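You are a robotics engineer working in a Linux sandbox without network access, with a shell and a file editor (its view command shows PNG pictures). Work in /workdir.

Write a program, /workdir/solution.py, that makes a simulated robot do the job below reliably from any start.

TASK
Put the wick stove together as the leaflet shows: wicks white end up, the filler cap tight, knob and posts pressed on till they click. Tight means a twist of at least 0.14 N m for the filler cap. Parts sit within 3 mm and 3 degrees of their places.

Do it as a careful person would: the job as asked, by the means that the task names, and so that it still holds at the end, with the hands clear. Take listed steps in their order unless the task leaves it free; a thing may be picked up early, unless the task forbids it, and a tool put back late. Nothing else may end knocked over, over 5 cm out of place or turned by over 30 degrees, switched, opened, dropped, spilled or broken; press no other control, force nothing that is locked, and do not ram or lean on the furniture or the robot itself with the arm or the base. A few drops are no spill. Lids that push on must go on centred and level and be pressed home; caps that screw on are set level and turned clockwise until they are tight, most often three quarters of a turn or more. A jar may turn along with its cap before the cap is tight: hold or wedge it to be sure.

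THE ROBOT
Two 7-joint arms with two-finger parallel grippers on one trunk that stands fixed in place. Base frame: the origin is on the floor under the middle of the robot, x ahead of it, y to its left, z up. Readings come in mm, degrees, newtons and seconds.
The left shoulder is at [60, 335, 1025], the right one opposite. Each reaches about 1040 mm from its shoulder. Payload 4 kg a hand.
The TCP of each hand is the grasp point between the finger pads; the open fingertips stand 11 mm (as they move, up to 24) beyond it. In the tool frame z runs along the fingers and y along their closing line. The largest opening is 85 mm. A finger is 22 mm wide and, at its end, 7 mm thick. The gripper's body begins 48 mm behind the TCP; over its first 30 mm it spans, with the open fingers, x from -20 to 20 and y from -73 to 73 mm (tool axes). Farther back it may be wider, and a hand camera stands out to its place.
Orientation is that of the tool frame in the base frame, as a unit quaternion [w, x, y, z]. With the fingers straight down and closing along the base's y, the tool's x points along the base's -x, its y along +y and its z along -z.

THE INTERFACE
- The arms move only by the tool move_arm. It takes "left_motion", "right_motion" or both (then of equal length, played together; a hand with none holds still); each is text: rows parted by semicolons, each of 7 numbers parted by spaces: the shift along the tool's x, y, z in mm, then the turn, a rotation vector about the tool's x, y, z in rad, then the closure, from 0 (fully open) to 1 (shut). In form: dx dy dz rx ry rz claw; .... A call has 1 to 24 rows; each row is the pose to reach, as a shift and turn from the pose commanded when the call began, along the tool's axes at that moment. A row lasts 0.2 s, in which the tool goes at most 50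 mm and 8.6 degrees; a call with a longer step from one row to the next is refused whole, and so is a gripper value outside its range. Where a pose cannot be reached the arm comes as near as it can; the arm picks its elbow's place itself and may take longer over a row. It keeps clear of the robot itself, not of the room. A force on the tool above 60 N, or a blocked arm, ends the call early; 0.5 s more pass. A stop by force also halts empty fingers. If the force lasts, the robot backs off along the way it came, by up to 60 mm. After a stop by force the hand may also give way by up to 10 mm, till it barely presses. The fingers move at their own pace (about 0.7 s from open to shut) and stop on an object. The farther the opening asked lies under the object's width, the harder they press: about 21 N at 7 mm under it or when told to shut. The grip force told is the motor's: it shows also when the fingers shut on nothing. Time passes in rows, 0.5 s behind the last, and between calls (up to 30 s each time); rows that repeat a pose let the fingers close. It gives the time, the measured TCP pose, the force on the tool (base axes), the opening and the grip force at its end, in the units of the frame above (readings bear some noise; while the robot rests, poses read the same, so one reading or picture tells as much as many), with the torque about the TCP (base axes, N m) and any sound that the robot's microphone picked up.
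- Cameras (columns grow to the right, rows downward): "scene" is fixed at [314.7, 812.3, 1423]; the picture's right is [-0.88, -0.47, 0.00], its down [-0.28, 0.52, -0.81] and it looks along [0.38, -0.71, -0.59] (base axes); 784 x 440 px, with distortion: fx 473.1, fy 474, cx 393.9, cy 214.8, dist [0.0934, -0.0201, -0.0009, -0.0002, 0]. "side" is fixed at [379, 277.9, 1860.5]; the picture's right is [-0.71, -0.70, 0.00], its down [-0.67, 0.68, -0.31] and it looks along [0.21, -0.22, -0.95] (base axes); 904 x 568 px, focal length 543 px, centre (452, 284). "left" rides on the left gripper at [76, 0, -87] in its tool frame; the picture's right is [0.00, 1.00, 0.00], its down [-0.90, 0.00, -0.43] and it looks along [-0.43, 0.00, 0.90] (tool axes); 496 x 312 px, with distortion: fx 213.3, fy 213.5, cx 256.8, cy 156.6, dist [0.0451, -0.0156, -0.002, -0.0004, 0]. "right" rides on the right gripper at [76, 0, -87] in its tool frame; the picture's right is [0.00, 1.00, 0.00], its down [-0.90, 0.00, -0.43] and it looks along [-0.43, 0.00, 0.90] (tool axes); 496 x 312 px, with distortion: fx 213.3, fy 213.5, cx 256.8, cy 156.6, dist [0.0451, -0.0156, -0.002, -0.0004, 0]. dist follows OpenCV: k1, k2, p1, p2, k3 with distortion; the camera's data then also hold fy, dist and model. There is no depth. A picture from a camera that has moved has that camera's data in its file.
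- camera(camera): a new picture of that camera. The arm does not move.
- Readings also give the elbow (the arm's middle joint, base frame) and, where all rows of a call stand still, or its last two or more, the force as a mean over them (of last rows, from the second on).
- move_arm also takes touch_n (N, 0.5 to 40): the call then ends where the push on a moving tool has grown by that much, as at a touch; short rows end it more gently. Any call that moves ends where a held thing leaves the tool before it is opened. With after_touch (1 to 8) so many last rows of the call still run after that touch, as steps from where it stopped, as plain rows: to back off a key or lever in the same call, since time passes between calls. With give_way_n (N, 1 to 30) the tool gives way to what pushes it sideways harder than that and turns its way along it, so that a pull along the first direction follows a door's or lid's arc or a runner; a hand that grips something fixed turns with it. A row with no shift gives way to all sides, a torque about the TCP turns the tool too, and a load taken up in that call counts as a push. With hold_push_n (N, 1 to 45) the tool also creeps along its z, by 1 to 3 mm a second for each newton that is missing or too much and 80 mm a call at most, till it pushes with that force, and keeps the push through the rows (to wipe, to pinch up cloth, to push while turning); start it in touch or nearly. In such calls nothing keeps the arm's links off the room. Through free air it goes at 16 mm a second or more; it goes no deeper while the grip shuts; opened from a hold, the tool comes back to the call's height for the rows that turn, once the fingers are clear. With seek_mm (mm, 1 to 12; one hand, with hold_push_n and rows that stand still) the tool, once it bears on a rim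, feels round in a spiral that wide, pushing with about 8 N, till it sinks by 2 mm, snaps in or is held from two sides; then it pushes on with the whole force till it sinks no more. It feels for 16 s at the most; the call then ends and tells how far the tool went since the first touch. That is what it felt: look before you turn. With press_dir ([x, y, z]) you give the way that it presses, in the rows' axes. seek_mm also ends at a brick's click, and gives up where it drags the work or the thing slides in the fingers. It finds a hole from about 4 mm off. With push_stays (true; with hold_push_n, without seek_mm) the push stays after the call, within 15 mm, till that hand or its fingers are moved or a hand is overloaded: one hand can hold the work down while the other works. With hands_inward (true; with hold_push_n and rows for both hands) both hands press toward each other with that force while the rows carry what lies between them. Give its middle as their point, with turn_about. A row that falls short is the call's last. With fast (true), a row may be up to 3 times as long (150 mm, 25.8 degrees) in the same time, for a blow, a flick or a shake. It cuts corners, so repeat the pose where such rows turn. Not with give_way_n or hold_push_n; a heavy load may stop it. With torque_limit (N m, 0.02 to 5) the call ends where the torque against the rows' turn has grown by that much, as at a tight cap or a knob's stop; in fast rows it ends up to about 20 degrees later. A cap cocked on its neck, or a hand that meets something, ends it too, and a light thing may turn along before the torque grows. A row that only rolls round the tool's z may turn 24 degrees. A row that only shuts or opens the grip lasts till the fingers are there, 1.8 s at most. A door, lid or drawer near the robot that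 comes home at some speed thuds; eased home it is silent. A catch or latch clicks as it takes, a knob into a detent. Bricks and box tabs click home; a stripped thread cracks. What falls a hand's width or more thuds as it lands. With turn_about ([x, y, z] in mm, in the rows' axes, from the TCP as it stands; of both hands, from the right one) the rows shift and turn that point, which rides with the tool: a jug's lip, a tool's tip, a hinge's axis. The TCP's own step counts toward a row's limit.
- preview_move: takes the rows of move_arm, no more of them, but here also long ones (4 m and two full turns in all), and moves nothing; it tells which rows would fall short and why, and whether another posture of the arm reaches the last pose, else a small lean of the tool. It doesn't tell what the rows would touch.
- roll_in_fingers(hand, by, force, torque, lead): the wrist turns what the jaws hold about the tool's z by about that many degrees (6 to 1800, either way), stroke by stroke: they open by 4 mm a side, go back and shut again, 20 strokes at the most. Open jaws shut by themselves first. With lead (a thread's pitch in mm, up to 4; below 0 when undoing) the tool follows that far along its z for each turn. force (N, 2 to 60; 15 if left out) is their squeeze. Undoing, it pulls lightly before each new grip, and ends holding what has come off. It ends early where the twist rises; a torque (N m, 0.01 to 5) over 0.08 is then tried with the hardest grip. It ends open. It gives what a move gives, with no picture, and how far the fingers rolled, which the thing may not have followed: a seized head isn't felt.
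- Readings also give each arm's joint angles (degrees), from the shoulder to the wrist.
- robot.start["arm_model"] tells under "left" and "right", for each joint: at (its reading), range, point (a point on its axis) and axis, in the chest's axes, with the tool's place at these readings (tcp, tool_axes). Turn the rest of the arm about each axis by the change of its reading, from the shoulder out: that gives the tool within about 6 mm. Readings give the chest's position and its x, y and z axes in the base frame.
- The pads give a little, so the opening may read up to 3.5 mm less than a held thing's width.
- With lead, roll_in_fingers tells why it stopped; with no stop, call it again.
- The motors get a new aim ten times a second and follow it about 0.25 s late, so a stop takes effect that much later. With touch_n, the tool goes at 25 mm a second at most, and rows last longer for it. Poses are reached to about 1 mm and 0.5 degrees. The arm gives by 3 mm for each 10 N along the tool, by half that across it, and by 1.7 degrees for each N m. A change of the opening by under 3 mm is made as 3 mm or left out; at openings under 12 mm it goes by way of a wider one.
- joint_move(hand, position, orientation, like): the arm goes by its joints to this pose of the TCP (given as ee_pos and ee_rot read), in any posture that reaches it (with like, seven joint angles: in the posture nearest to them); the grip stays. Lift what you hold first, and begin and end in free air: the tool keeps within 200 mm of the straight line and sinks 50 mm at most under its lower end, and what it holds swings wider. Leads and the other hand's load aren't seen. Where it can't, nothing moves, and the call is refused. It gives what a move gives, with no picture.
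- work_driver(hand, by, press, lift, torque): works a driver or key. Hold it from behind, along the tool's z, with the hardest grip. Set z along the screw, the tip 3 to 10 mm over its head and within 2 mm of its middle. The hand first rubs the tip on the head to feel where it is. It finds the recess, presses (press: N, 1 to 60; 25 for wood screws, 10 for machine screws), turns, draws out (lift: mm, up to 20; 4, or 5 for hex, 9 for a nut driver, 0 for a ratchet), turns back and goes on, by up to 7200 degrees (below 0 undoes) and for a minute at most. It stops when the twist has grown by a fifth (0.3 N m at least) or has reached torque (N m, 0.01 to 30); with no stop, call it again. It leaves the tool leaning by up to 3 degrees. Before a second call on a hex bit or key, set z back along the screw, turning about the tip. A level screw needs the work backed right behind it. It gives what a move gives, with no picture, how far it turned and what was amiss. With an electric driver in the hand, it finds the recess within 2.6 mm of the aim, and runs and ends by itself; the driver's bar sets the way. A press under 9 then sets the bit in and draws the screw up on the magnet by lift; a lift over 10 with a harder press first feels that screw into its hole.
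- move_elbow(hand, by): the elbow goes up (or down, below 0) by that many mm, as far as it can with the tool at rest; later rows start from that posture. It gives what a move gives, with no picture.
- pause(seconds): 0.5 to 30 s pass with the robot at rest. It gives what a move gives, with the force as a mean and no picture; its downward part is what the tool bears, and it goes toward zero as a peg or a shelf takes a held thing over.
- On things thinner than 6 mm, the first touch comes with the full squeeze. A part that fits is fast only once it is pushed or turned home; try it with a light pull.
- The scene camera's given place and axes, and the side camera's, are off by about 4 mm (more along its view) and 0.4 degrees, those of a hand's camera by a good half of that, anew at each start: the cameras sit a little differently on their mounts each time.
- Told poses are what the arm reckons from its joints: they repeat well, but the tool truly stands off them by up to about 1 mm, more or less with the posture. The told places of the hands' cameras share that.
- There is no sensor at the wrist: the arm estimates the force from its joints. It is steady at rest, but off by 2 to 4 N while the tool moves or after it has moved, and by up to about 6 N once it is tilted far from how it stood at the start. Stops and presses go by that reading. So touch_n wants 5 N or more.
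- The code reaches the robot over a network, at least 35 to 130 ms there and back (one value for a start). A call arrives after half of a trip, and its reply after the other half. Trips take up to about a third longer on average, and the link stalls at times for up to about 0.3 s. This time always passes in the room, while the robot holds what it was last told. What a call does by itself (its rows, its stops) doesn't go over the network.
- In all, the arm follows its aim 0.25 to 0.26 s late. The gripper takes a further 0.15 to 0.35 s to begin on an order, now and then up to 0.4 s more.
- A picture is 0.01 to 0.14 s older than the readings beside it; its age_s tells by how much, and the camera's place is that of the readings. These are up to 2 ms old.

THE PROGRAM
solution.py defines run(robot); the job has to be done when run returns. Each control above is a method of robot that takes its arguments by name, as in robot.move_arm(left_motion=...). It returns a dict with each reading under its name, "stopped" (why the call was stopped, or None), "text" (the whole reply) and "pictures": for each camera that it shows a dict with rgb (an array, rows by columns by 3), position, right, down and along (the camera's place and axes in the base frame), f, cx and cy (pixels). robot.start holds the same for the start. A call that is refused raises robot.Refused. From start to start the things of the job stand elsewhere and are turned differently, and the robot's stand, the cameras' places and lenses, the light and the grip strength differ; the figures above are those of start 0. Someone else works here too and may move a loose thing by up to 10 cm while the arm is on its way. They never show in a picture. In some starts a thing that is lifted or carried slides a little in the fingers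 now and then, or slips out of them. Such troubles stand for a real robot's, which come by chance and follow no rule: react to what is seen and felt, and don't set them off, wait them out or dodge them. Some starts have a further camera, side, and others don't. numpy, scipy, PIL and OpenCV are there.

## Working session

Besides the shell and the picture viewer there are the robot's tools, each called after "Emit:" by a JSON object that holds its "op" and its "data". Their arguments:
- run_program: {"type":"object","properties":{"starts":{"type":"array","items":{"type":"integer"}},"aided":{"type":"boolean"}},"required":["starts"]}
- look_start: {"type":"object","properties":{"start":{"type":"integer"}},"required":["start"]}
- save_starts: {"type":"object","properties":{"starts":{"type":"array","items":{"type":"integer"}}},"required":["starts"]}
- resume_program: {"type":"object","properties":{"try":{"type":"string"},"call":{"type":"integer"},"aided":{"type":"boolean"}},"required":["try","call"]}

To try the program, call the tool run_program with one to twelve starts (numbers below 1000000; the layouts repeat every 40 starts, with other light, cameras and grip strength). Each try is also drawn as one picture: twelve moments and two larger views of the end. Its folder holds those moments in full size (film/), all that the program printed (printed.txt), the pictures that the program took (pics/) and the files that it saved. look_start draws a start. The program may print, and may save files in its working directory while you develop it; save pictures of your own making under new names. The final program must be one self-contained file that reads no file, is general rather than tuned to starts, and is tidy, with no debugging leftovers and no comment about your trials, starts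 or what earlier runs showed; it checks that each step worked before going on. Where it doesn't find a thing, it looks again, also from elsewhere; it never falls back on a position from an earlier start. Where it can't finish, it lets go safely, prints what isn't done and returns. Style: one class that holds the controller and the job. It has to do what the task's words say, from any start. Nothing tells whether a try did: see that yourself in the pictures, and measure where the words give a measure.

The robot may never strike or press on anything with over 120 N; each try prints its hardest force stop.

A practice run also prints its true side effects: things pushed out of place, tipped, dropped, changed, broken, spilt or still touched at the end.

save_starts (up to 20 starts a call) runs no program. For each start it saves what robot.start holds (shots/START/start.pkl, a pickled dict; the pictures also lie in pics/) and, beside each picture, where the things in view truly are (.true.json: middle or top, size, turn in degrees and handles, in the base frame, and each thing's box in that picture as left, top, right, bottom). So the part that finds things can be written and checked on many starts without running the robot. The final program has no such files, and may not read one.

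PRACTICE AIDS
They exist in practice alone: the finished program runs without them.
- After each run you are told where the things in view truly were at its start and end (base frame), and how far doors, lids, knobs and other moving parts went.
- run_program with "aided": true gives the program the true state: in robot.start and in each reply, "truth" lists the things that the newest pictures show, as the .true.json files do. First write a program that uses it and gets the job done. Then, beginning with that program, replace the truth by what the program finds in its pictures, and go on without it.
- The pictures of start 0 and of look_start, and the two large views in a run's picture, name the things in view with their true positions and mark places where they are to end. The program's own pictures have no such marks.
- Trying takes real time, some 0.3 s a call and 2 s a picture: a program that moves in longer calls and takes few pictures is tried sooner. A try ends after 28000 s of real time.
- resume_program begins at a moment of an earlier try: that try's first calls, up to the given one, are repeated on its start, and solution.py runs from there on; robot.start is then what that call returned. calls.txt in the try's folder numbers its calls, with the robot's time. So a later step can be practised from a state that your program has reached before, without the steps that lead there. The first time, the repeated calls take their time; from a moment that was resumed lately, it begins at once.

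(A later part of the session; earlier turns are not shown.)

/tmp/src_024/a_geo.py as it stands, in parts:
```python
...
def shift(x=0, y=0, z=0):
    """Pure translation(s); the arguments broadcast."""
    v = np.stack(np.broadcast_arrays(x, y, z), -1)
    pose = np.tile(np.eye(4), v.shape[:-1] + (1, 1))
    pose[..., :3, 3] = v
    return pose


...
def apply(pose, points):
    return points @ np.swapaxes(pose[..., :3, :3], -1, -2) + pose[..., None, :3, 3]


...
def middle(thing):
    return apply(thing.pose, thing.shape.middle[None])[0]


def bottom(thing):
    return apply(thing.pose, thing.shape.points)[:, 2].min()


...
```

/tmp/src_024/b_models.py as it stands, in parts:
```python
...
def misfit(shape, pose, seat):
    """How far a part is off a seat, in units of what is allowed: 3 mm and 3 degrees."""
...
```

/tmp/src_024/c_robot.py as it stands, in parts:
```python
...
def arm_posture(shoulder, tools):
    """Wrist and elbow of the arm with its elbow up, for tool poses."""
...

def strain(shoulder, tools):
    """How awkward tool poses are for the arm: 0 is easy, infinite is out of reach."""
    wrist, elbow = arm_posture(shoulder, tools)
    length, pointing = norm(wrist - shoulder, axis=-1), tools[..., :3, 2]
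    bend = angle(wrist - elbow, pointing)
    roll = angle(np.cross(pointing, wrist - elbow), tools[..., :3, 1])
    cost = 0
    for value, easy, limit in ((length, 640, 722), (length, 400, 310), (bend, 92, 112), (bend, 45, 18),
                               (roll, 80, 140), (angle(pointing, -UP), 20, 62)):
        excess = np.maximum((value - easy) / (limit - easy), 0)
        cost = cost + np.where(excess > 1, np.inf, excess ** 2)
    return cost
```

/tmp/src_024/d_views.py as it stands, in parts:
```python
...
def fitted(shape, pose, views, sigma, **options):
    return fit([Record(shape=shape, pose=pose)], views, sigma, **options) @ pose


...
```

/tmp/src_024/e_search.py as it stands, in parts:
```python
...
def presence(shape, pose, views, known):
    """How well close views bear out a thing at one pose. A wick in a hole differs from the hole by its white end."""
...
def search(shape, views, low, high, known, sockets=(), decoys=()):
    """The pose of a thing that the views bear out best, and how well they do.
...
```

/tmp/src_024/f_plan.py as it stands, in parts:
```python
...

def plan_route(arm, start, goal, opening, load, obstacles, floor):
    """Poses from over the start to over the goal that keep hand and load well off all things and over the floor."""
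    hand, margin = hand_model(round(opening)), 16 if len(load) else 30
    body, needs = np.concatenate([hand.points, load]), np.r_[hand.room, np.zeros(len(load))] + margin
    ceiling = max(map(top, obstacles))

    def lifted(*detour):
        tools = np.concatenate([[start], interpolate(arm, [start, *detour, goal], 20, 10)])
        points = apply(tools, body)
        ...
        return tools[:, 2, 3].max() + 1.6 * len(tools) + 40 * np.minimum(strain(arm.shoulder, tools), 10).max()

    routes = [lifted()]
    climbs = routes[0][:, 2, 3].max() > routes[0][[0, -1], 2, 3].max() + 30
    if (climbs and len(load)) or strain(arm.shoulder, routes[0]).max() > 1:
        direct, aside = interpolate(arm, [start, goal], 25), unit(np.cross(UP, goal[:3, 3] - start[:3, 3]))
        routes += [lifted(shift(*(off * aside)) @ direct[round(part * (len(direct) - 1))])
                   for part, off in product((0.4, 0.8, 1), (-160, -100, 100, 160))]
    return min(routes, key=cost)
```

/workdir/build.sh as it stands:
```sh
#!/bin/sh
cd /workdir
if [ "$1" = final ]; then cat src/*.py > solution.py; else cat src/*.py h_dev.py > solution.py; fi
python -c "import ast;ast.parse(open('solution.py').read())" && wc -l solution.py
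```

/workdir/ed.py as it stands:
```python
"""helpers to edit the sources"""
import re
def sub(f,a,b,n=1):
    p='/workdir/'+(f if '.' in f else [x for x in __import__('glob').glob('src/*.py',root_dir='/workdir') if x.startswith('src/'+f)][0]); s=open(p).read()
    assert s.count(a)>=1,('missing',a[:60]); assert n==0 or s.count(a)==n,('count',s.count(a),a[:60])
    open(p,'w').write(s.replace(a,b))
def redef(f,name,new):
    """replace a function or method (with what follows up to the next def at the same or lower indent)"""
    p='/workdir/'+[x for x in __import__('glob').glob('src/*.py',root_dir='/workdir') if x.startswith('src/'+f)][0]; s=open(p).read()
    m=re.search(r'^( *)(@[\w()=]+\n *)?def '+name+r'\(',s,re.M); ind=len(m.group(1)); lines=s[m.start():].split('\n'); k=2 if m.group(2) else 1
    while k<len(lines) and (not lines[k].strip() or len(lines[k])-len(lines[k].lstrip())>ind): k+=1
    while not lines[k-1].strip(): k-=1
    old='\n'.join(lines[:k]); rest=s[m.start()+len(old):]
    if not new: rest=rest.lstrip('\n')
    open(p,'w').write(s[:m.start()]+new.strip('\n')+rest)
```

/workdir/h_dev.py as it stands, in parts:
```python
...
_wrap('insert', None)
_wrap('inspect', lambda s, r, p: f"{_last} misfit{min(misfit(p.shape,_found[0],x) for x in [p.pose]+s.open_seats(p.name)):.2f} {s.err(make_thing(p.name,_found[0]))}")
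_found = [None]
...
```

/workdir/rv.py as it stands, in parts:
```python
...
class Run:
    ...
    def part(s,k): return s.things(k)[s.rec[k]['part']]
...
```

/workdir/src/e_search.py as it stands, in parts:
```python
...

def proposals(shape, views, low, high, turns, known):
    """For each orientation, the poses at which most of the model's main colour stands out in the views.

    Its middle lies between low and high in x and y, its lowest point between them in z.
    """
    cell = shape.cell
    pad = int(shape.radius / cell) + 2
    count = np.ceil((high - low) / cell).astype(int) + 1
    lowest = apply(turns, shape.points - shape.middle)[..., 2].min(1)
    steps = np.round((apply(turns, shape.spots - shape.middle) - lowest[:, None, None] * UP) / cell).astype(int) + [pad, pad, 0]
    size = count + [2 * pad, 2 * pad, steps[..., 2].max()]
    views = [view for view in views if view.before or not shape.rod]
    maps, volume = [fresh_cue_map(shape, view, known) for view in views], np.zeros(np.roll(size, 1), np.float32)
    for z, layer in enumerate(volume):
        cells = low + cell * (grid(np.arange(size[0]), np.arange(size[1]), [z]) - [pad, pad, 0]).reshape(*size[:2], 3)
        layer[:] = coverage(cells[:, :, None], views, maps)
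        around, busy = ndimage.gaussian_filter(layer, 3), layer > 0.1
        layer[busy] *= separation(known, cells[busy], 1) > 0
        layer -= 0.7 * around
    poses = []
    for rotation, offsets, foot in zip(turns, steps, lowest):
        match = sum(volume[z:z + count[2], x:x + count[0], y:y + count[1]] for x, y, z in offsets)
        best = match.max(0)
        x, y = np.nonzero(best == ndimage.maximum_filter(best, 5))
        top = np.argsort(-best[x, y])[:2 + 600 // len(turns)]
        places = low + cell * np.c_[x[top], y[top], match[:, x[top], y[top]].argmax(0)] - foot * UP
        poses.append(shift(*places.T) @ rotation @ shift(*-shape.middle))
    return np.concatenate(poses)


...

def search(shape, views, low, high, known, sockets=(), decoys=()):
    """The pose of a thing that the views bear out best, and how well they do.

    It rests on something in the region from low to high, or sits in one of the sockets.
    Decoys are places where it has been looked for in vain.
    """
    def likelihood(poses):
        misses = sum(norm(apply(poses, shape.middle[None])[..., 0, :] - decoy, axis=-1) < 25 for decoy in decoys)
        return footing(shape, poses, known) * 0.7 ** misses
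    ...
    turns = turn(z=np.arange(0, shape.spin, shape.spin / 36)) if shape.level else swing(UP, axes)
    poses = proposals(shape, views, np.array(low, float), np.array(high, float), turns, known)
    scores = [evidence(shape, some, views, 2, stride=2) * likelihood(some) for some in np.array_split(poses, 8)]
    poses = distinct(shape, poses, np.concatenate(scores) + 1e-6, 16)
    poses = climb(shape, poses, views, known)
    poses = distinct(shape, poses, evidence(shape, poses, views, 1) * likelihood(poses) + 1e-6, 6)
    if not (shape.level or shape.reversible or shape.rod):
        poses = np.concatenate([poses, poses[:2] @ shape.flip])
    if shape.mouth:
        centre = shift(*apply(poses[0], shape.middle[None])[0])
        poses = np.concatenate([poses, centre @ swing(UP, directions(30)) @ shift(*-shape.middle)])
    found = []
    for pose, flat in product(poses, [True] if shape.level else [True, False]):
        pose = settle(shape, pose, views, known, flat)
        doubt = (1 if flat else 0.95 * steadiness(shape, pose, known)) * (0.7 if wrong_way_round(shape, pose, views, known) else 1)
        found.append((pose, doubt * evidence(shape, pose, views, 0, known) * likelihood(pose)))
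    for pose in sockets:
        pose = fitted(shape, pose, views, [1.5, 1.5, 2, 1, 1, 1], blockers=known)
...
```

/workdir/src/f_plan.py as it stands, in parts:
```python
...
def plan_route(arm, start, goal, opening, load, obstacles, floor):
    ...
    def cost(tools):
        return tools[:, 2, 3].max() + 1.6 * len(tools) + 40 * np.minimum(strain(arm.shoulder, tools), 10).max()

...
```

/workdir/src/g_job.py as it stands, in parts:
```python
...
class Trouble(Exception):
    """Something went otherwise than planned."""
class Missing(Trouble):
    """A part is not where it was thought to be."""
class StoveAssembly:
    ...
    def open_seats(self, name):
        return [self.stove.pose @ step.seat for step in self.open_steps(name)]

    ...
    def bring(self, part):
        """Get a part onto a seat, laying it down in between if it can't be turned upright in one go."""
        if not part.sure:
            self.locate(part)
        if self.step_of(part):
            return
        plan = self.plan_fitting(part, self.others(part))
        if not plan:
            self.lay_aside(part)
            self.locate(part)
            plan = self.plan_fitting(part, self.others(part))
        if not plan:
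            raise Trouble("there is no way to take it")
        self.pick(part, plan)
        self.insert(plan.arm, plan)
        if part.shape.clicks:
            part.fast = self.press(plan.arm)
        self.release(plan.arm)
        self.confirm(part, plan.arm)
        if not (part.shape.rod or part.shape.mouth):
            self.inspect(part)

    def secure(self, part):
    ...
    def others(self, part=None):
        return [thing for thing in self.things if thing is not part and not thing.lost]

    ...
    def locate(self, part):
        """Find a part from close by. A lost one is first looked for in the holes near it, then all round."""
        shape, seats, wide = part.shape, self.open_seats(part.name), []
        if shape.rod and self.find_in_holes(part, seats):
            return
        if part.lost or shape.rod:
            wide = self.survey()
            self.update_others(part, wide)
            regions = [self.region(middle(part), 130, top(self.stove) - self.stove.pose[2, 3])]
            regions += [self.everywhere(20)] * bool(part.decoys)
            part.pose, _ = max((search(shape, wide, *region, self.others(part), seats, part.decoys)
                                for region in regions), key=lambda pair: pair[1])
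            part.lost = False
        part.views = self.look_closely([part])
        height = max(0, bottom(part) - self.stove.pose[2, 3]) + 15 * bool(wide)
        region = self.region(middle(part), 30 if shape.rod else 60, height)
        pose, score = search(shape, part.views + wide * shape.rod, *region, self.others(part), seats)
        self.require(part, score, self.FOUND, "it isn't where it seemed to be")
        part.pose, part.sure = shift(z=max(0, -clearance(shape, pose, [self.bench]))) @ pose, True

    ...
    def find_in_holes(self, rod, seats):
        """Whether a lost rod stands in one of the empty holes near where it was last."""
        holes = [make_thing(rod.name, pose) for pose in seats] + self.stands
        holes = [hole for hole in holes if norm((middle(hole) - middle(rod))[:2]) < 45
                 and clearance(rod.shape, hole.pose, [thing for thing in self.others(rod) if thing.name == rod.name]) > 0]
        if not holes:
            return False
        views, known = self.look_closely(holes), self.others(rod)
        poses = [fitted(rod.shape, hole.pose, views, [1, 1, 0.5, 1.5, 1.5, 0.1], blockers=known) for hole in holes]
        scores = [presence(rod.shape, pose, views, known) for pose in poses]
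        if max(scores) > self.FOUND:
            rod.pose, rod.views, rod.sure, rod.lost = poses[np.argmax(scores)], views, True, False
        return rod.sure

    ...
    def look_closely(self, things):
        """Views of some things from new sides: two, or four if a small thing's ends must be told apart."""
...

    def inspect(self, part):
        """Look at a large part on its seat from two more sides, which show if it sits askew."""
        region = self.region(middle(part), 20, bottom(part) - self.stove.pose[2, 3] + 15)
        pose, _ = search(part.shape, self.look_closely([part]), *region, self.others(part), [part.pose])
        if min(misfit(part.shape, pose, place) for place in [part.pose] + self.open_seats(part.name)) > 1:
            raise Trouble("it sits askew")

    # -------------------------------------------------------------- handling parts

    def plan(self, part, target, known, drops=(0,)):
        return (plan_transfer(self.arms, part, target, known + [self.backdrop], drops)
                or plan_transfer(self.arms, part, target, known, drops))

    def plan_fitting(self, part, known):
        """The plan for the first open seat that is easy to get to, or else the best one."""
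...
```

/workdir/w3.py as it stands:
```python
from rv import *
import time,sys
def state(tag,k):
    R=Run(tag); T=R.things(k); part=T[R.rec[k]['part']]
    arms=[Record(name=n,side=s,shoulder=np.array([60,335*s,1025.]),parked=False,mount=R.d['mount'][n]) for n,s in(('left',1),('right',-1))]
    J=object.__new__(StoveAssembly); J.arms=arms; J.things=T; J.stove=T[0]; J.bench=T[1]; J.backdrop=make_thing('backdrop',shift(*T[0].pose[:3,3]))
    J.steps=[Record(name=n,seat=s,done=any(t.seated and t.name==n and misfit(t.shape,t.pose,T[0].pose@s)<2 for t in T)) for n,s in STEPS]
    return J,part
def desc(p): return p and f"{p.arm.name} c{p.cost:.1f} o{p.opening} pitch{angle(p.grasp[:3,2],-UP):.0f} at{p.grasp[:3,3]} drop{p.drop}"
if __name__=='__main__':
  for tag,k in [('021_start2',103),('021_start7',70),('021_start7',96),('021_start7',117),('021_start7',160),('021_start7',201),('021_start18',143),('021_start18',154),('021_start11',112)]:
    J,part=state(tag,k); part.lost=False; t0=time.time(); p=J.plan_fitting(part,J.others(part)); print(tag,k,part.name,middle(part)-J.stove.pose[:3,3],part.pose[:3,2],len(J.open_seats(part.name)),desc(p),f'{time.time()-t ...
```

```bash
cd /workdir && grep -h -B1 -A2 "out of reach" runs/022_start2[23]/log.txt | cut -c1-230; python - <<'E'
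from ed import *
sub('c_','def strain(shoulder, tools):\n    """How awkward tool poses are for the arm: 0 is easy, infinite is out of reach."""',
 'def strain(shoulder, tools, beyond=np.inf):\n    """How awkward tool poses are for the arm: 0 is easy, `beyond` or more is out of reach."""')
sub('c_','np.where(excess > 1, np.inf, excess ** 2)','np.where(excess > 1, beyond * np.maximum(excess, 1) ** 4, excess ** 2)')
sub('f_','40 * np.minimum(strain(arm.shoulder, tools), 10).max()','40 * strain(arm.shoulder, tools, 8).max()')
sub('e_','def search(shape, views, low, high, known, sockets=(), decoys=()):','def search(shape, views, low, high, known, sockets=(), decoys=(), guess=None):')
sub('e_','''    if shape.mouth:
        centre =''','''    if guess is not None:
        poses = np.concatenate([poses, [guess]])
    if shape.mouth:
        centre =''')
sub('g_','pose, score = search(shape, part.views + wide * shape.rod, *region, self.others(part), seats)','pose, score = search(shape, part.views + wide * shape.rod, *region, self.others(part), seats, guess=part.pose)')
sub('g_','''        if not (part.shape.rod or part.shape.mouth):
            self.inspect(part)
''','''        if not (part.shape.clicks or part.shape.sinks):
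            self.inspect(part)
''')
redef('g_','inspect','''
    def inspect(self, part):
        """Look at a part on its seat from two more sides, which show if it sits askew or beside its hole."""
        shape, views, known = part.shape, self.look_closely([part]), self.others(part)
        if shape.rod:
            if self.in_hole(shape, part.pose, views, known)[1] < self.FOUND:
                raise Missing("it isn't in its hole")
            return
        region = self.region(middle(part), 20, bottom(part) - self.stove.pose[2, 3] + 15)
        pose, _ = search(shape, views, *region, known, [part.pose])
        if min(misfit(shape, pose, place) for place in [part.pose] + self.open_seats(part.name)) > 1:
            raise Trouble("it sits askew")
''')
sub('g_','''        poses = [fitted(rod.shape, hole.pose, views, [1, 1, 0.5, 1.5, 1.5, 0.1], blockers=known) for hole in holes]
        scores = [presence(rod.shape, pose, views, known) for pose in poses]
        if max(scores) > self.FOUND:
            rod.pose, rod.views, rod.sure, rod.lost = poses[np.argmax(scores)], views, True, False
''','''        pose, score = max((try_hole(rod.shape, hole.pose, views, known) for hole in holes), key=lambda pair: pair[1])
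        if score > self.FOUND:
            rod.pose, rod.views, rod.sure, rod.lost = pose, views, True, False
''')
sub('g_','self.in_hole(','try_hole(')
sub('e_','def proposals(','''def try_hole(shape, hole, views, known):
    """The pose of a rod that would stand in a hole, and how well close views bear it out."""
    pose = fitted(shape, hole, views, [1, 1, 0.5, 1.5, 1.5, 0.1], blockers=known)
    return pose, presence(shape, pose, views, known)


def proposals(''')
sub('h_dev.py',"""f"{_last} misfit{min(misfit(p.shape,_found[0],x)""","""f"{_last}" if p.shape.rod else f"{_last} misfit{min(misfit(p.shape,_found[0],x)""")
E
grep -n "beyond" src/c_robot.py; ./build.sh
```

```text
491/112  pick ev0.12 moved[ 0.4  0.3 -0. ] w12.0 f37.9 err[-0.   0.4  1.3] T0/0
493/112    ! ['right hand out of reach, approached as far as the arm can: row 11 (row 11: joint 4 at its end (1 is at the shoulder); short by 12.0 mm and 2.0 degrees)']
493/112 TROUBLE bring>insert>travel the arm didn't get there {'ev': 0.12, 's': 0.22}
502/114   find_in_holes True {'ev': 0.39, 's': 0.22}
--
507/115  pick ev0.13 moved[ 0.2  0.3 -0.2] w12.0 f37.6 err[-0.3  0.2  0.9] T0/0
509/115    ! ['right hand out of reach, approached as far as the arm can: row 11 (row 11: joint 4 at its end (1 is at the shoulder); short by 35.0 mm and 7.0 degrees)']
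509/115 TROUBLE bring>insert>travel the arm didn't get there {'ev': 0.13, 's': 0.22}
518/117   find_in_holes True {'ev': 0.34, 's': 0.22}
--
523/118  pick ev0.14 moved[-0.4 -0.1 -0.3] w12.0 f37.5 err[0.4 0.9 0.6] T0/0
525/118    ! ['right hand out of reach, approached as far as the arm can: row 11 (row 11: joint 4 at its end (1 is at the shoulder); short by 10.0 mm and 2.0 degrees)']
525/118 TROUBLE bring>insert>travel the arm didn't get there {'ev': 0.14, 's': 0.22}
530/118  plan_fitting post right c1.2 w12/28 pitch15 at[  3.9   2.2 154.6] drop0
--
518/115  pick ev0.29 moved[-0.4  0.3  0.1] w11.8 f40.6 err[-0.1 -0.   0.6] T0/0
520/115    ! ['left hand out of reach, approached as far as the arm can: row 10 (row 10: joint 4 at its end (1 is at the shoulder); short by 20.0 mm and 0.0 degrees)']
520/115 TROUBLE bring>insert>travel the arm didn't get there {'ev': 0.29, 's': 0.32}
530/117   find_in_holes True {'ev': 0.35, 's': 0.32}
12:    """How far the fingertips stand beyond the TCP."""
44:def strain(shoulder, tools, beyond=np.inf):
45:    """How awkward tool poses are for the arm: 0 is easy, `beyond` or more is out of reach."""
54:        cost = cost + np.where(excess > 1, beyond * np.maximum(excess, 1) ** 4, excess ** 2)
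1760 solution.py
```

```bash
cd /workdir && cat > w16.py <<'E'
from w3 import *
for tag,k in [('024_start106',194),('022_start22',112),('022_start22',115),('022_start23',115)]:
    J,part=state(tag,k); known=J.others(part); p=J.plan_fitting(part,known); print(tag,desc(p),(p.goal-J.stove.pose)[:3,3])
    start,goal=p.pose@p.grasp,shift(z=part.shape.rise)@p.goal@p.grasp; load=apply(inv(p.grasp),part.shape.points)
    for name,obs,floor in (('plan',known+[J.backdrop],0),('travel',known,762),('travel0',known,0)):
        r=plan_route(p.arm,start,goal,12,load,obs,floor); w,_=arm_posture(p.arm.shoulder,r)
        print('  ',name,len(r),'zmax',r[:,2,3].max().round(),'len',norm(w-p.arm.shoulder,axis=1).max().round(),'strain',strain(p.arm.shoulder,r,8).max().round(2), r[::3,:3,3].round().astype(int).tolist())
E
python w16.py
```

```text
024_start106 right c1.6 o28 pitch15 at[  2.22   3.85 154.6 ] drop0 [45.07 77.9  62.  ]
   plan 31 zmax 1019.0 len 721.0 strain 0.98 [[551, -276, 943], [544, -218, 954], [537, -160, 964], [530, -102, 975], [523, -44, 985], [517, 14, 995], [510, 72, 1005], [503, 130, 1015], [540, 137, 1017], [598, 121, 1015], [655, 106, 1013]]
   travel 31 zmax 1019.0 len 721.0 strain 0.98 [[551, -276, 943], [544, -218, 954], [537, -160, 964], [530, -102, 975], [523, -44, 985], [517, 14, 995], [510, 72, 1006], [503, 130, 1016], [540, 137, 1018], [598, 121, 1016], [655, 106, 1014]]
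   travel0 31 zmax 1019.0 len 721.0 strain 0.98 [[551, -276, 943], [544, -218, 954], [537, -160, 964], [530, -102, 975], [523, -44, 985], [517, 14, 995], [510, 72, 1006], [503, 130, 1016], [540, 137, 1018], [598, 121, 1016], [655, 106, 1014]]
022_start22 right c1.2 o28 pitch15 at[  3.85   2.22 154.6 ] drop0 [45.57 77.61 62.  ]
   plan 31 zmax 1022.0 len 698.0 strain 0.5 [[552, -326, 945], [545, -268, 956], [538, -210, 966], [531, -152, 977], [525, -94, 987], [518, -37, 998], [511, 21, 1008], [505, 79, 1019], [542, 87, 1021], [599, 71, 1019], [657, 55, 1017]]
   travel 31 zmax 1021.0 len 697.0 strain 0.49 [[552, -326, 945], [545, -268, 956], [538, -210, 966], [531, -152, 976], [525, -94, 987], [518, -37, 997], [511, 21, 1007], [505, 79, 1017], [542, 87, 1019], [599, 71, 1017], [657, 55, 1015]]
   travel0 31 zmax 1021.0 len 697.0 strain 0.49 [[552, -326, 945], [545, -268, 956], [538, -210, 966], [531, -152, 976], [525, -94, 987], [518, -37, 997], [511, 21, 1007], [505, 79, 1017], [542, 87, 1019], [599, 71, 1017], [657, 55, 1015]]
022_start22 right c1.2 o28 pitch15 at[  3.15   3.15 154.6 ] drop0 [45.57 77.61 62.  ]
   plan 31 zmax 1021.0 len 698.0 strain 0.5 [[552, -326, 945], [545, -268, 956], [538, -210, 966], [532, -152, 976], [525, -94, 987], [518, -36, 997], [511, 21, 1007], [505, 79, 1018], [542, 87, 1020], [599, 71, 1018], [657, 55, 1016]]
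   travel 31 zmax 1021.0 len 698.0 strain 0.5 [[552, -326, 945], [545, -268, 956], [538, -210, 966], [532, -152, 977], [525, -94, 987], [518, -36, 997], [511, 21, 1008], [505, 79, 1018], [542, 87, 1020], [599, 71, 1018], [657, 55, 1016]]
   travel0 31 zmax 1021.0 len 698.0 strain 0.5 [[552, -326, 945], [545, -268, 956], [538, -210, 966], [532, -152, 977], [525, -94, 987], [518, -36, 997], [511, 21, 1008], [505, 79, 1018], [542, 87, 1020], [599, 71, 1018], [657, 55, 1016]]
022_start23 left c2.2 o28 pitch45 at[  8.59   8.59 150.15] drop0 [45.02 77.93 62.  ]
   plan 32 zmax 1015.0 len 678.0 strain 0.59 [[653, -168, 940], [646, -112, 950], [639, -55, 960], [632, 2, 970], [626, 58, 980], [619, 115, 990], [612, 172, 999], [606, 228, 1009], [625, 255, 1014], [681, 240, 1012], [738, 225, 1011]]
   travel 32 zmax 1015.0 len 678.0 strain 0.59 [[653, -168, 940], [646, -112, 950], [639, -55, 960], [632, 2, 970], [626, 58, 980], [619, 115, 990], [612, 172, 1000], [606, 228, 1009], [625, 255, 1014], [681, 240, 1013], [738, 225, 1011]]
   travel0 32 zmax 1015.0 len 678.0 strain 0.59 [[653, -168, 940], [646, -112, 950], [639, -55, 960], [632, 2, 970], [626, 58, 980], [619, 115, 990], [612, 172, 1000], [606, 228, 1009], [625, 255, 1014], [681, 240, 1013], [738, 225, 1011]]
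```

```bash
cd /workdir && cat lib.py; cat > w17.py <<'E'
from w3 import *
import lib
J,part=state('024_start106',194); known=J.others(part); p=J.plan_fitting(part,known)
start,goal=p.pose@p.grasp,shift(z=part.shape.rise)@p.goal@p.grasp; load=apply(inv(p.grasp),part.shape.points)
src=open('src/f_plan.py').read(); src=src[src.index('def plan_route'):].replace('return min(routes, key=cost)','return routes')
exec(src,lib.__dict__)
for d in (0,1,-1):
  for r in lib.plan_route(p.arm,shift(d,d,d)@start,goal,12,load,known,762):
    w,_=arm_posture(p.arm.shoulder,r); print(len(r),'zmax',r[:,2,3].max().round(),'len',norm(w-p.arm.shoulder,axis=1).max().round(),'strain',strain(p.arm.shoulder,r,8).max().round(2),r[::5,:3,3].round().astype(int).tolist())
  print()
E
python w17.py; grep -n "^1228\|^1227" runs/024_start106/calls.txt | cut -c1-1500
```

```text
import glob
exec(compile(''.join(open(f).read() for f in sorted(glob.glob('/workdir/src/[a-g]_*.py'))),'src','exec'))
22 zmax 1124.0 len 772.0 strain 53.88 [[551, -276, 943], [575, -185, 1014], [600, -94, 1085], [625, -3, 1123], [650, 87, 1123]]
27 zmax 1123.0 len 770.0 strain 51.57 [[551, -276, 943], [636, -226, 986], [721, -177, 1028], [726, -98, 1072], [694, -5, 1114], [662, 87, 1123]]
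24 zmax 1123.0 len 771.0 strain 53.04 [[551, -276, 943], [621, -210, 999], [690, -143, 1054], [676, -47, 1110], [663, 48, 1123]]
24 zmax 1124.0 len 772.0 strain 53.75 [[551, -276, 943], [524, -183, 1003], [499, -90, 1063], [559, -15, 1116], [619, 60, 1123]]
27 zmax 1123.0 len 772.0 strain 53.43 [[551, -276, 943], [503, -190, 990], [455, -104, 1037], [490, -33, 1086], [565, 30, 1123], [640, 93, 1123]]
29 zmax 1014.0 len 789.0 strain 87.26 [[551, -276, 943], [614, -204, 960], [677, -133, 976], [740, -61, 992], [776, 8, 1005], [700, 69, 1011]]
25 zmax 1115.0 len 782.0 strain 71.75 [[551, -276, 943], [602, -195, 984], [653, -114, 1025], [705, -33, 1066], [705, 46, 1103]]
25 zmax 1122.0 len 770.0 strain 51.23 [[551, -276, 943], [548, -180, 1003], [545, -84, 1063], [542, 12, 1114], [582, 79, 1122]]
29 zmax 1122.0 len 768.0 strain 48.65 [[551, -276, 943], [533, -182, 983], [515, -88, 1022], [497, 6, 1062], [502, 83, 1100], [597, 97, 1120]]
31 zmax 998.0 len 818.0 strain 178.33 [[551, -276, 943], [610, -198, 957], [669, -121, 969], [728, -44, 981], [786, 33, 994], [751, 79, 993], [655, 106, 985]]
27 zmax 999.0 len 778.0 strain 64.01 [[551, -276, 943], [598, -191, 960], [646, -106, 977], [694, -22, 991], [742, 63, 998], [674, 100, 988]]
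27 zmax 1124.0 len 721.0 strain 0.98 [[551, -276, 943], [552, -178, 1009], [554, -81, 1075], [556, 16, 1123], [558, 113, 1111], [636, 111, 1031]]
31 zmax 1019.0 len 721.0 strain 0.98 [[551, -276, 943], [539, -179, 961], [528, -83, 978], [517, 14, 995], [505, 110, 1012], [559, 132, 1017], [655, 106, 1014]]

22 zmax 1124.0 len 772.0 strain 53.84 [[552, -275, 943], [576, -184, 1014], [601, -94, 1086], [626, -3, 1122], [650, 87, 1123]]
27 zmax 1123.0 len 770.0 strain 51.5 [[552, -275, 943], [636, -225, 986], [721, -176, 1028], [727, -97, 1072], [694, -5, 1114], [662, 87, 1123]]
24 zmax 1123.0 len 771.0 strain 52.98 [[552, -275, 943], [622, -209, 999], [690, -142, 1054], [677, -47, 1110], [663, 48, 1123]]
24 zmax 1123.0 len 772.0 strain 53.71 [[552, -275, 943], [524, -182, 1003], [499, -90, 1064], [559, -15, 1117], [619, 60, 1123]]
27 zmax 1123.0 len 771.0 strain 53.39 [[552, -275, 943], [503, -189, 990], [455, -103, 1037], [491, -33, 1086], [565, 30, 1123], [640, 93, 1123]]
29 zmax 1014.0 len 789.0 strain 87.61 [[552, -275, 943], [615, -203, 960], [678, -132, 976], [741, -60, 991], [776, 9, 1005], [700, 69, 1010]]
25 zmax 1115.0 len 782.0 strain 72.15 [[552, -275, 943], [603, -194, 984], [654, -113, 1025], [705, -32, 1066], [705, 46, 1103]]
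25 zmax 1122.0 len 770.0 strain 51.2 [[552, -275, 943], [548, -179, 1003], [545, -83, 1063], [542, 12, 1115], [582, 80, 1122]]
29 zmax 1122.0 len 768.0 strain 48.63 [[552, -275, 943], [533, -181, 983], [515, -88, 1022], [497, 6, 1062], [502, 83, 1100], [598, 97, 1120]]
31 zmax 998.0 len 818.0 strain 177.68 [[552, -275, 943], [610, -198, 957], [669, -120, 969], [728, -43, 981], [787, 34, 993], [751, 80, 993], [655, 106, 985]]
27 zmax 999.0 len 778.0 strain 63.78 [[552, -275, 943], [599, -190, 961], [647, -106, 977], [695, -21, 991], [742, 63, 998], [674, 100, 988]]
27 zmax 1124.0 len 721.0 strain 0.99 [[552, -275, 943], [553, -178, 1009], [555, -81, 1075], [557, 16, 1123], [558, 113, 1111], [636, 111, 1031]]
31 zmax 1019.0 len 721.0 strain 0.99 [[552, -275, 943], [540, -178, 961], [528, -82, 978], [517, 14, 995], [505, 111, 1012], [560, 132, 1017], [655, 106, 1014]]

22 zmax 1124.0 len 772.0 strain 53.92 [[550, -277, 943], [575, -186, 1014], [600, -95, 1085], [625, -4, 1123], [650, 87, 1124]]
27 zmax 1123.0 len 770.0 strain 51.64 [[550, -277, 943], [635, -227, 986], [720, -178, 1028], [725, -99, 1072], [693, -6, 1114], [661, 87, 1123]]
24 zmax 1123.0 len 771.0 strain 53.09 [[550, -277, 943], [620, -210, 999], [689, -143, 1054], [676, -48, 1110], [663, 48, 1123]]
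24 zmax 1124.0 len 772.0 strain 53.79 [[550, -277, 943], [523, -183, 1003], [498, -91, 1063], [559, -15, 1116], [619, 60, 1123]]
27 zmax 1123.0 len 772.0 strain 53.46 [[550, -277, 943], [502, -190, 990], [454, -104, 1037], [490, -34, 1086], [565, 30, 1123], [640, 93, 1123]]
29 zmax 1015.0 len 789.0 strain 86.38 [[550, -277, 943], [613, -205, 960], [676, -134, 976], [740, -62, 992], [776, 8, 1006], [700, 69, 1011]]
25 zmax 1115.0 len 781.0 strain 71.37 [[550, -277, 943], [601, -195, 984], [653, -114, 1025], [704, -33, 1066], [705, 45, 1104]]
25 zmax 1122.0 len 770.0 strain 51.27 [[550, -277, 943], [547, -180, 1003], [544, -84, 1062], [542, 12, 1114], [581, 79, 1122]]
29 zmax 1122.0 len 768.0 strain 48.67 [[550, -277, 943], [532, -183, 983], [514, -89, 1022], [496, 5, 1062], [501, 83, 1100], [597, 97, 1120]]
31 zmax 998.0 len 818.0 strain 178.99 [[550, -277, 943], [609, -199, 957], [668, -122, 969], [727, -45, 982], [786, 33, 994], [751, 79, 994], [655, 106, 985]]
27 zmax 1000.0 len 778.0 strain 64.24 [[550, -277, 943], [598, -192, 961], [646, -107, 977], [694, -22, 991], [742, 62, 998], [674, 100, 988]]
27 zmax 1124.0 len 721.0 strain 0.98 [[550, -277, 943], [552, -179, 1009], [554, -82, 1075], [556, 16, 1123], [558, 113, 1111], [636, 111, 1031]]
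31 zmax 1019.0 len 721.0 strain 0.98 [[550, -277, 943], [538, -180, 961], [527, -83, 978], [516, 14, 995], [505, 110, 1012], [559, 132, 1017], [655, 106, 1014]]

1227:1227 2340.3 s move_arm
1228:1228 2344.7 s move_arm
```

Emit:
{"op": "run_program", "data": {"starts": [43,44,45,49,52,53,55,67], "aided": true}}

```text
start 43: the program ran to its end; ended at 1338 s after 618 calls; force stops 0; side effects: none; picture: runs/025_start43/film.png
truly, at the start (base frame, mm): stove wick middle [484.0, 270.0, 774.0], turned -90.0 degrees; stove wick middle [484.0, 234.0, 774.0], turned -90.0 degrees; stove wick middle [484.0, 198.0, 774.0], turned -90.0 degrees; stove wick middle [484.0, 162.0, 774.0], turned -90.0 degrees; stove wick middle [524.0, 270.0, 774.0], turned -90.0 degrees; stove wick middle [524.0, 234.0, 774.0], turned -90.0 degrees; stove wick middle [524.0, 198.0, 774.0], turned -90.0 degrees; stove wick middle [524.0, 162.0, 774.0], turned -90.0 degrees; inner chimney middle [568.0, -479.0, 778.0], turned -125.0 degrees; outer chimney middle [778.0, -278.0, 787.0], turned -9.0 degrees; heat shield middle [702.0, -435.0, 794.0], turned 79.0 degrees; flame spreader middle [487.0, -68.0, 755.0], turned -153.0 degrees; pan support middle [707.0, 331.0, 752.0], turned 134.0 degrees; filler cap middle [524.0, 363.0, 750.0], turned -51.0 degrees; wick knob middle [501.0, 23.0, 750.0], turned 11.0 degrees; support post middle [604.0, -330.0, 824.0], turned -90.0 degrees
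truly, at the end (base frame, mm): stove wick middle [630.0, -34.0, 836.0], turned -153.0 degrees; inner chimney middle [665.0, -20.0, 891.0], turned -22.0 degrees; outer chimney middle [665.0, -20.0, 894.0], turned 6.0 degrees; heat shield middle [664.0, -20.0, 901.0], turned 146.0 degrees; flame spreader middle [665.0, -21.0, 940.0], turned -88.0 degrees; pan support middle [665.0, -21.0, 969.0], turned 150.0 degrees; filler cap middle [616.0, 63.0, 834.0], turned -66.0 degrees; wick knob middle [616.0, -103.0, 839.0], turned 43.0 degrees; support post middle [709.0, 58.0, 887.0], turned -107.0 degrees; support post middle [574.0, -20.0, 887.0], turned -17.0 degrees; support post middle [709.0, -98.0, 887.0], turned -2.0 degrees
The stove is put together.

start 44: the program ran to its end; ended at 1407 s after 660 calls; force stops 0; side effects: none; picture: runs/025_start44/film.png
truly, at the start (base frame, mm): stove wick middle [434.0, 320.0, 774.0], turned -90.0 degrees; stove wick middle [434.0, 284.0, 774.0], turned -90.0 degrees; stove wick middle [434.0, 248.0, 774.0], turned -90.0 degrees; stove wick middle [434.0, 212.0, 774.0], turned -90.0 degrees; stove wick middle [474.0, 320.0, 774.0], turned -90.0 degrees; stove wick middle [474.0, 284.0, 774.0], turned -90.0 degrees; stove wick middle [474.0, 248.0, 774.0], turned -90.0 degrees; stove wick middle [474.0, 212.0, 774.0], turned -90.0 degrees; inner chimney middle [567.0, -195.0, 784.0], turned -95.0 degrees; outer chimney middle [782.0, -176.0, 782.0], turned -1.0 degrees; heat shield middle [669.0, -315.0, 794.0], turned -90.0 degrees; flame spreader middle [403.0, -38.0, 755.0], turned -174.0 degrees; pan support middle [643.0, 332.0, 752.0], turned 19.0 degrees; filler cap middle [417.0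, 396.0, 750.0], turned 77.0 degrees; wick knob middle [432.0, 24.0, 750.0], turned 110.0 degrees; support post middle [554.0, -280.0, 824.0], turned -90.0 degrees
truly, at the end (base frame, mm): stove wick middle [649.0, 16.0, 836.0], turned 105.0 degrees; stove wick middle [599.0, -5.0, 836.0], turned 180.0 degrees; stove wick middle [579.0, 45.0, 836.0], turned -127.0 degrees; stove wick middle [629.0, 65.0, 836.0], turned -112.0 degrees; stove wick middle [629.0, -6.0, 836.0], turned -90.0 degrees; stove wick middle [579.0, 15.0, 836.0], turned -103.0 degrees; stove wick middle [599.0, 65.0, 836.0], turned -164.0 degrees; stove wick middle [649.0, 45.0, 836.0], turned -148.0 degrees; inner chimney middle [615.0, 30.0, 891.0], turned -130.0 degrees; outer chimney middle [613.0, 30.0, 894.0], turned 43.0 degrees; heat shield middle [614.0, 31.0, 901.0], turned -4.0 degrees; flame spreader middle [614.0, 30.0, 940.0], turned -147.0 degrees; pan support middle [613.0, 30.0, 969.0], turned 30.0 degrees; filler cap middle [566.0, 113.0, 834.0], turned -46.0 degrees; wick knob middle [566.0, -53.0, 839.0], turned 35.0 degrees; support post middle [659.0, 108.0, 887.0], turned 6.0 degrees
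flame spreader: it sits askew.
heat shield: it slipped out of the fingers.
The stove is put together.

start 45: the program ran to its end; ended at 1386 s after 636 calls; force stops 0; side effects: none; picture: runs/025_start45/film.png
truly, at the start (base frame, mm): stove wick middle [434.0, 420.0, 774.0], turned -90.0 degrees; stove wick middle [434.0, 384.0, 774.0], turned -90.0 degrees; stove wick middle [434.0, 348.0, 774.0], turned -90.0 degrees; stove wick middle [434.0, 312.0, 774.0], turned -90.0 degrees; stove wick middle [474.0, 420.0, 774.0], turned -90.0 degrees; stove wick middle [474.0, 384.0, 774.0], turned -90.0 degrees; stove wick middle [474.0, 348.0, 774.0], turned -90.0 degrees; stove wick middle [474.0, 312.0, 774.0], turned -90.0 degrees; inner chimney middle [516.0, -48.0, 784.0], turned -6.0 degrees; outer chimney middle [708.0, -76.0, 787.0], turned -17.0 degrees; heat shield middle [669.0, -215.0, 794.0], turned -90.0 degrees; flame spreader middle [424.0, -178.0, 755.0], turned -95.0 degrees; pan support middle [646.0, 488.0, 752.0], turned 143.0 degrees; filler cap middle [445.0, 467.0, 750.0], turned -84.0 degrees; wick knob middle [427.0, -310.0, 743.0], turned -176.0 degrees; support post middle [554.0, -180.0, 824.0], turned -90.0 degrees
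truly, at the end (base frame, mm): stove wick middle [650.0, 116.0, 836.0], turned -13.0 degrees; stove wick middle [599.0, 95.0, 836.0], turned -151.0 degrees; stove wick middle [578.0, 145.0, 836.0], turned -62.0 degrees; stove wick middle [629.0, 165.0, 836.0], turned -28.0 degrees; stove wick middle [629.0, 95.0, 836.0], turned -90.0 degrees; stove wick middle [579.0, 115.0, 836.0], turned -100.0 degrees; stove wick middle [599.0, 165.0, 836.0], turned -175.0 degrees; stove wick middle [649.0, 145.0, 836.0], turned -110.0 degrees; inner chimney middle [614.0, 129.0, 891.0], turned 24.0 degrees; outer chimney middle [615.0, 130.0, 894.0], turned -9.0 degrees; heat shield middle [614.0, 129.0, 901.0], turned -144.0 degrees; flame spreader middle [614.0, 129.0, 940.0], turned -64.0 degrees; pan support middle [615.0, 130.0, 969.0], turned 150.0 degrees; filler cap middle [566.0, 213.0, 834.0], turned 128.0 degrees; wick knob middle [566.0, 47.0, 839.0], turned 36.0 degrees; support post middle [659.0, 208.0, 887.0], turned 10.0 degrees
The stove is put together.

start 49: the program ran to its end; ended at 1706 s after 773 calls; force stops 0; side effects: none; picture: runs/025_start49/film.png
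truly, at the start (base frame, mm): stove wick middle [484.0, 420.0, 774.0], turned -90.0 degrees; stove wick middle [484.0, 384.0, 774.0], turned -90.0 degrees; stove wick middle [484.0, 348.0, 774.0], turned -90.0 degrees; stove wick middle [484.0, 312.0, 774.0], turned -90.0 degrees; stove wick middle [524.0, 420.0, 774.0], turned -90.0 degrees; stove wick middle [524.0, 384.0, 774.0], turned -90.0 degrees; stove wick middle [524.0, 348.0, 774.0], turned -90.0 degrees; stove wick middle [524.0, 312.0, 774.0], turned -90.0 degrees; inner chimney middle [572.0, -91.0, 784.0], turned -139.0 degrees; outer chimney middle [829.0, -59.0, 783.0], turned -97.0 degrees; heat shield middle [719.0, -215.0, 794.0], turned -90.0 degrees; flame spreader middle [477.0, -197.0, 755.0], turned 59.0 degrees; pan support middle [666.0, 469.0, 752.0], turned 93.0 degrees; filler cap middle [427.0, 594.0, 738.0], turned 130.0 degrees; wick knob middle [426.0, -83.0, 745.0], turned -62.0 degrees; support post middle [604.0, -180.0, 824.0], turned -90.0 degrees
truly, at the end (base frame, mm): stove wick middle [699.0, 116.0, 836.0], turned -56.0 degrees; stove wick middle [650.0, 95.0, 836.0], turned 177.0 degrees; stove wick middle [629.0, 145.0, 836.0], turned 159.0 degrees; stove wick middle [679.0, 165.0, 836.0], turned -158.0 degrees; stove wick middle [679.0, 95.0, 836.0], turned -91.0 degrees; stove wick middle [629.0, 116.0, 836.0], turned -139.0 degrees; stove wick middle [650.0, 165.0, 836.0], turned -146.0 degrees; stove wick middle [699.0, 145.0, 836.0], turned 7.0 degrees; inner chimney middle [665.0, 130.0, 891.0], turned -68.0 degrees; outer chimney middle [664.0, 130.0, 894.0], turned -81.0 degrees; heat shield middle [664.0, 130.0, 901.0], turned -128.0 degrees; flame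 spreader middle [665.0, 130.0, 940.0], turned 141.0 degrees; pan support middle [665.0, 130.0, 969.0], turned 30.0 degrees; filler cap middle [616.0, 213.0, 834.0], turned 93.0 degrees; wick knob middle [616.0, 47.0, 839.0], turned -147.0 degrees; support post middle [709.0, 208.0, 887.0], turned 1.0 degrees
heat shield: it slipped out of the fingers.
heat shield: it can't be seen on its seat.
The stove is put together.

start 52: the program ran to its end; ended at 1540 s after 689 calls; force stops 0; side effects: none; picture: runs/025_start52/film.png
truly, at the start (base frame, mm): stove wick middle [534.0, 420.0, 774.0], turned -90.0 degrees; stove wick middle [534.0, 384.0, 774.0], turned -90.0 degrees; stove wick middle [534.0, 348.0, 774.0], turned -90.0 degrees; stove wick middle [534.0, 312.0, 774.0], turned -90.0 degrees; stove wick middle [574.0, 420.0, 774.0], turned -90.0 degrees; stove wick middle [574.0, 384.0, 774.0], turned -90.0 degrees; stove wick middle [574.0, 348.0, 774.0], turned -90.0 degrees; stove wick middle [574.0, 312.0, 774.0], turned -90.0 degrees; inner chimney middle [498.0, 80.0, 784.0], turned -161.0 degrees; outer chimney middle [845.0, -90.0, 787.0], turned 115.0 degrees; heat shield middle [752.0, -329.0, 791.0], turned 84.0 degrees; flame spreader middle [582.0, -247.0, 755.0], turned 87.0 degrees; pan support middle [758.0, 477.0, 752.0], turned 108.0 degrees; filler cap middle [514.0, 555.0, 750.0], turned -147.0 degrees; wick knob middle [517.0, 201.0, 750.0], turned -176.0 degrees; support post middle [654.0, -180.0, 824.0], turned -90.0 degrees
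truly, at the end (base frame, mm): stove wick middle [749.0, 116.0, 836.0], turned -165.0 degrees; stove wick middle [700.0, 95.0, 836.0], turned -67.0 degrees; stove wick middle [680.0, 144.0, 836.0], turned -156.0 degrees; stove wick middle [729.0, 165.0, 836.0], turned 146.0 degrees; stove wick middle [729.0, 95.0, 836.0], turned -60.0 degrees; stove wick middle [679.0, 116.0, 836.0], turned -68.0 degrees; stove wick middle [700.0, 165.0, 836.0], turned 162.0 degrees; stove wick middle [750.0, 145.0, 836.0], turned 175.0 degrees; inner chimney middle [715.0, 130.0, 891.0], turned 32.0 degrees; outer chimney middle [714.0, 130.0, 894.0], turned 133.0 degrees; heat shield middle [715.0, 130.0, 901.0], turned 157.0 degrees; flame spreader middle [716.0, 130.0, 940.0], turned 134.0 degrees; pan support middle [715.0, 130.0, 969.0], turned 30.0 degrees; filler cap middle [667.0, 213.0, 834.0], turned 42.0 degrees; wick knob middle [667.0, 47.0, 839.0], turned 103.0 degrees; support post middle [760.0, 208.0, 887.0], turned -81.0 degrees
inner chimney: it can't be seen on its seat.
flame spreader: it sits askew.
The stove is put together.

start 53: the program ran to its end; ended at 1370 s after 634 calls; force stops 0; side effects: none; picture: runs/025_start53/film.png
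truly, at the start (base frame, mm): stove wick middle [484.0, 320.0, 774.0], turned -90.0 degrees; stove wick middle [484.0, 284.0, 774.0], turned -90.0 degrees; stove wick middle [484.0, 248.0, 774.0], turned -90.0 degrees; stove wick middle [484.0, 212.0, 774.0], turned -90.0 degrees; stove wick middle [524.0, 320.0, 774.0], turned -90.0 degrees; stove wick middle [524.0, 284.0, 774.0], turned -90.0 degrees; stove wick middle [524.0, 248.0, 774.0], turned -90.0 degrees; stove wick middle [524.0, 212.0, 774.0], turned -90.0 degrees; inner chimney middle [455.0, -249.0, 784.0], turned -132.0 degrees; outer chimney middle [620.0, -175.0, 787.0], turned -98.0 degrees; heat shield middle [811.0, -204.0, 793.0], turned 165.0 degrees; flame spreader middle [505.0, -409.0, 752.0], turned 112.0 degrees; pan support middle [702.0, 332.0, 752.0], turned 2.0 degrees; filler cap middle [446.0, 446.0, 750.0], turned 165.0 degrees; wick knob middle [513.0, 99.0, 750.0], turned 128.0 degrees; support post middle [604.0, -280.0, 824.0], turned -90.0 degrees
truly, at the end (base frame, mm): stove wick middle [699.0, 16.0, 836.0], turned -56.0 degrees; stove wick middle [629.0, 16.0, 836.0], turned -136.0 degrees; stove wick middle [649.0, 65.0, 836.0], turned -165.0 degrees; inner chimney middle [664.0, 31.0, 891.0], turned -99.0 degrees; outer chimney middle [664.0, 31.0, 894.0], turned -166.0 degrees; heat shield middle [664.0, 29.0, 901.0], turned -149.0 degrees; flame spreader middle [664.0, 31.0, 940.0], turned -116.0 degrees; pan support middle [664.0, 31.0, 969.0], turned 30.0 degrees; filler cap middle [616.0, 113.0, 834.0], turned 47.0 degrees; wick knob middle [616.0, -53.0, 839.0], turned 46.0 degrees; support post middle [709.0, 108.0, 887.0], turned 46.0 degrees; support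 post middle [574.0, 30.0, 887.0], turned -148.0 degrees; support post middle [709.0, -48.0, 887.0], turned -13.0 degrees; dish brush middle [50.0, -648.0, 930.0], turned -180.0 degrees
The stove is put together.

start 55: the program ran to its end; ended at 1849 s after 749 calls; force stops 0; side effects: none; picture: runs/025_start55/film.png
truly, at the start (base frame, mm): stove wick middle [484.0, 370.0, 774.0], turned -90.0 degrees; stove wick middle [484.0, 334.0, 774.0], turned -90.0 degrees; stove wick middle [484.0, 298.0, 774.0], turned -90.0 degrees; stove wick middle [484.0, 262.0, 774.0], turned -90.0 degrees; stove wick middle [524.0, 370.0, 774.0], turned -90.0 degrees; stove wick middle [524.0, 334.0, 774.0], turned -90.0 degrees; stove wick middle [524.0, 298.0, 774.0], turned -90.0 degrees; stove wick middle [524.0, 262.0, 774.0], turned -90.0 degrees; inner chimney middle [484.0, -40.0, 784.0], turned 23.0 degrees; outer chimney middle [734.0, -120.0, 787.0], turned -90.0 degrees; heat shield middle [482.0, -348.0, 791.0], turned 131.0 degrees; flame spreader middle [635.0, -149.0, 755.0], turned -169.0 degrees; pan support middle [741.0, 414.0, 752.0], turned -175.0 degrees; filler cap middle [538.0, 434.0, 750.0], turned 149.0 degrees; wick knob middle [567.0, -195.0, 750.0], turned -7.0 degrees; support post middle [604.0, -230.0, 824.0], turned -90.0 degrees
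truly, at the end (base frame, mm): stove wick middle [699.0, 65.0, 836.0], turned 139.0 degrees; stove wick middle [649.0, 44.0, 836.0], turned 174.0 degrees; stove wick middle [629.0, 95.0, 836.0], turned -150.0 degrees; stove wick middle [678.0, 115.0, 836.0], turned 150.0 degrees; stove wick middle [679.0, 45.0, 836.0], turned 159.0 degrees; stove wick middle [629.0, 65.0, 836.0], turned 172.0 degrees; stove wick middle [650.0, 116.0, 836.0], turned -156.0 degrees; inner chimney middle [460.0, 176.0, 771.0], turned 33.0 degrees; outer chimney middle [734.0, -120.0, 787.0], turned -90.0 degrees; heat shield middle [481.0, -348.0, 791.0], turned 131.0 degrees; flame spreader middle [664.0, 79.0, 871.0], turned 166.0 degrees; pan support middle [741.0, 414.0, 752.0], turned -175.0 degrees; filler cap middle [616.0, 163.0, 834.0], turned 95.0 degrees; wick knob middle [616.0, -3.0, 839.0], turned 106.0 degrees; support post middle [604.0, -230.0, 824.0], turned -90.0 degrees; support post middle [604.0, -270.0, 824.0], turned -90.0 degrees
filler cap: it is no longer in its place.
flame spreader: it slipped out of the fingers.
flame spreader: it sits askew.
flame spreader: it slipped out of the fingers.
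flame spreader: it can't be seen on its seat.
flame spreader: it isn't where it seemed to be.
flame spreader: it is no longer in its place.
flame spreader: it is no longer in its place.
flame spreader: it isn't where it seemed to be.
flame spreader: it is no longer in its place.
Stopped: the flame spreader could not be fitted.
Not done: flame spreader, outer chimney, heat shield, post, post, post, pan support.

start 67: the program ran to its end; ended at 1382 s after 630 calls; force stops 0; side effects: none; picture: runs/025_start67/film.png
truly, at the start (base frame, mm): stove wick middle [534.0, 270.0, 774.0], turned -90.0 degrees; stove wick middle [534.0, 234.0, 774.0], turned -90.0 degrees; stove wick middle [534.0, 198.0, 774.0], turned -90.0 degrees; stove wick middle [534.0, 162.0, 774.0], turned -90.0 degrees; stove wick middle [574.0, 270.0, 774.0], turned -90.0 degrees; stove wick middle [574.0, 234.0, 774.0], turned -90.0 degrees; stove wick middle [574.0, 198.0, 774.0], turned -90.0 degrees; stove wick middle [574.0, 162.0, 774.0], turned -90.0 degrees; inner chimney middle [570.0, -518.0, 758.0], turned -1.0 degrees; outer chimney middle [784.0, -220.0, 787.0], turned -90.0 degrees; heat shield middle [752.0, -402.0, 794.0], turned -3.0 degrees; flame spreader middle [526.0, -233.0, 755.0], turned 167.0 degrees; pan support middle [744.0, 290.0, 752.0], turned 78.0 degrees; filler cap middle [502.0, 378.0, 750.0], turned 42.0 degrees; wick knob middle [543.0, 120.0, 750.0], turned 124.0 degrees; support post middle [654.0, -330.0, 824.0], turned -90.0 degrees
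truly, at the end (base frame, mm): stove wick middle [750.0, -35.0, 836.0], turned -175.0 degrees; stove wick middle [700.0, -55.0, 836.0], turned -99.0 degrees; stove wick middle [679.0, -5.0, 836.0], turned -63.0 degrees; stove wick middle [729.0, 15.0, 836.0], turned -124.0 degrees; stove wick middle [729.0, -55.0, 836.0], turned 177.0 degrees; stove wick middle [679.0, -34.0, 836.0], turned -149.0 degrees; stove wick middle [700.0, 15.0, 836.0], turned -166.0 degrees; stove wick middle [749.0, -5.0, 836.0], turned 176.0 degrees; inner chimney middle [715.0, -20.0, 891.0], turned 126.0 degrees; outer chimney middle [714.0, -19.0, 894.0], turned -93.0 degrees; heat shield middle [715.0, -20.0, 901.0], turned -7.0 degrees; flame spreader middle [715.0, -20.0, 940.0], turned -102.0 degrees; pan support middle [715.0, -20.0, 969.0], turned 30.0 degrees; filler cap middle [666.0, 63.0, 834.0], turned -17.0 degrees; wick knob middle [666.0, -103.0, 839.0], turned 83.0 degrees; support post middle [759.0, 58.0, 887.0], turned 9.0 degrees
The stove is put together.
```

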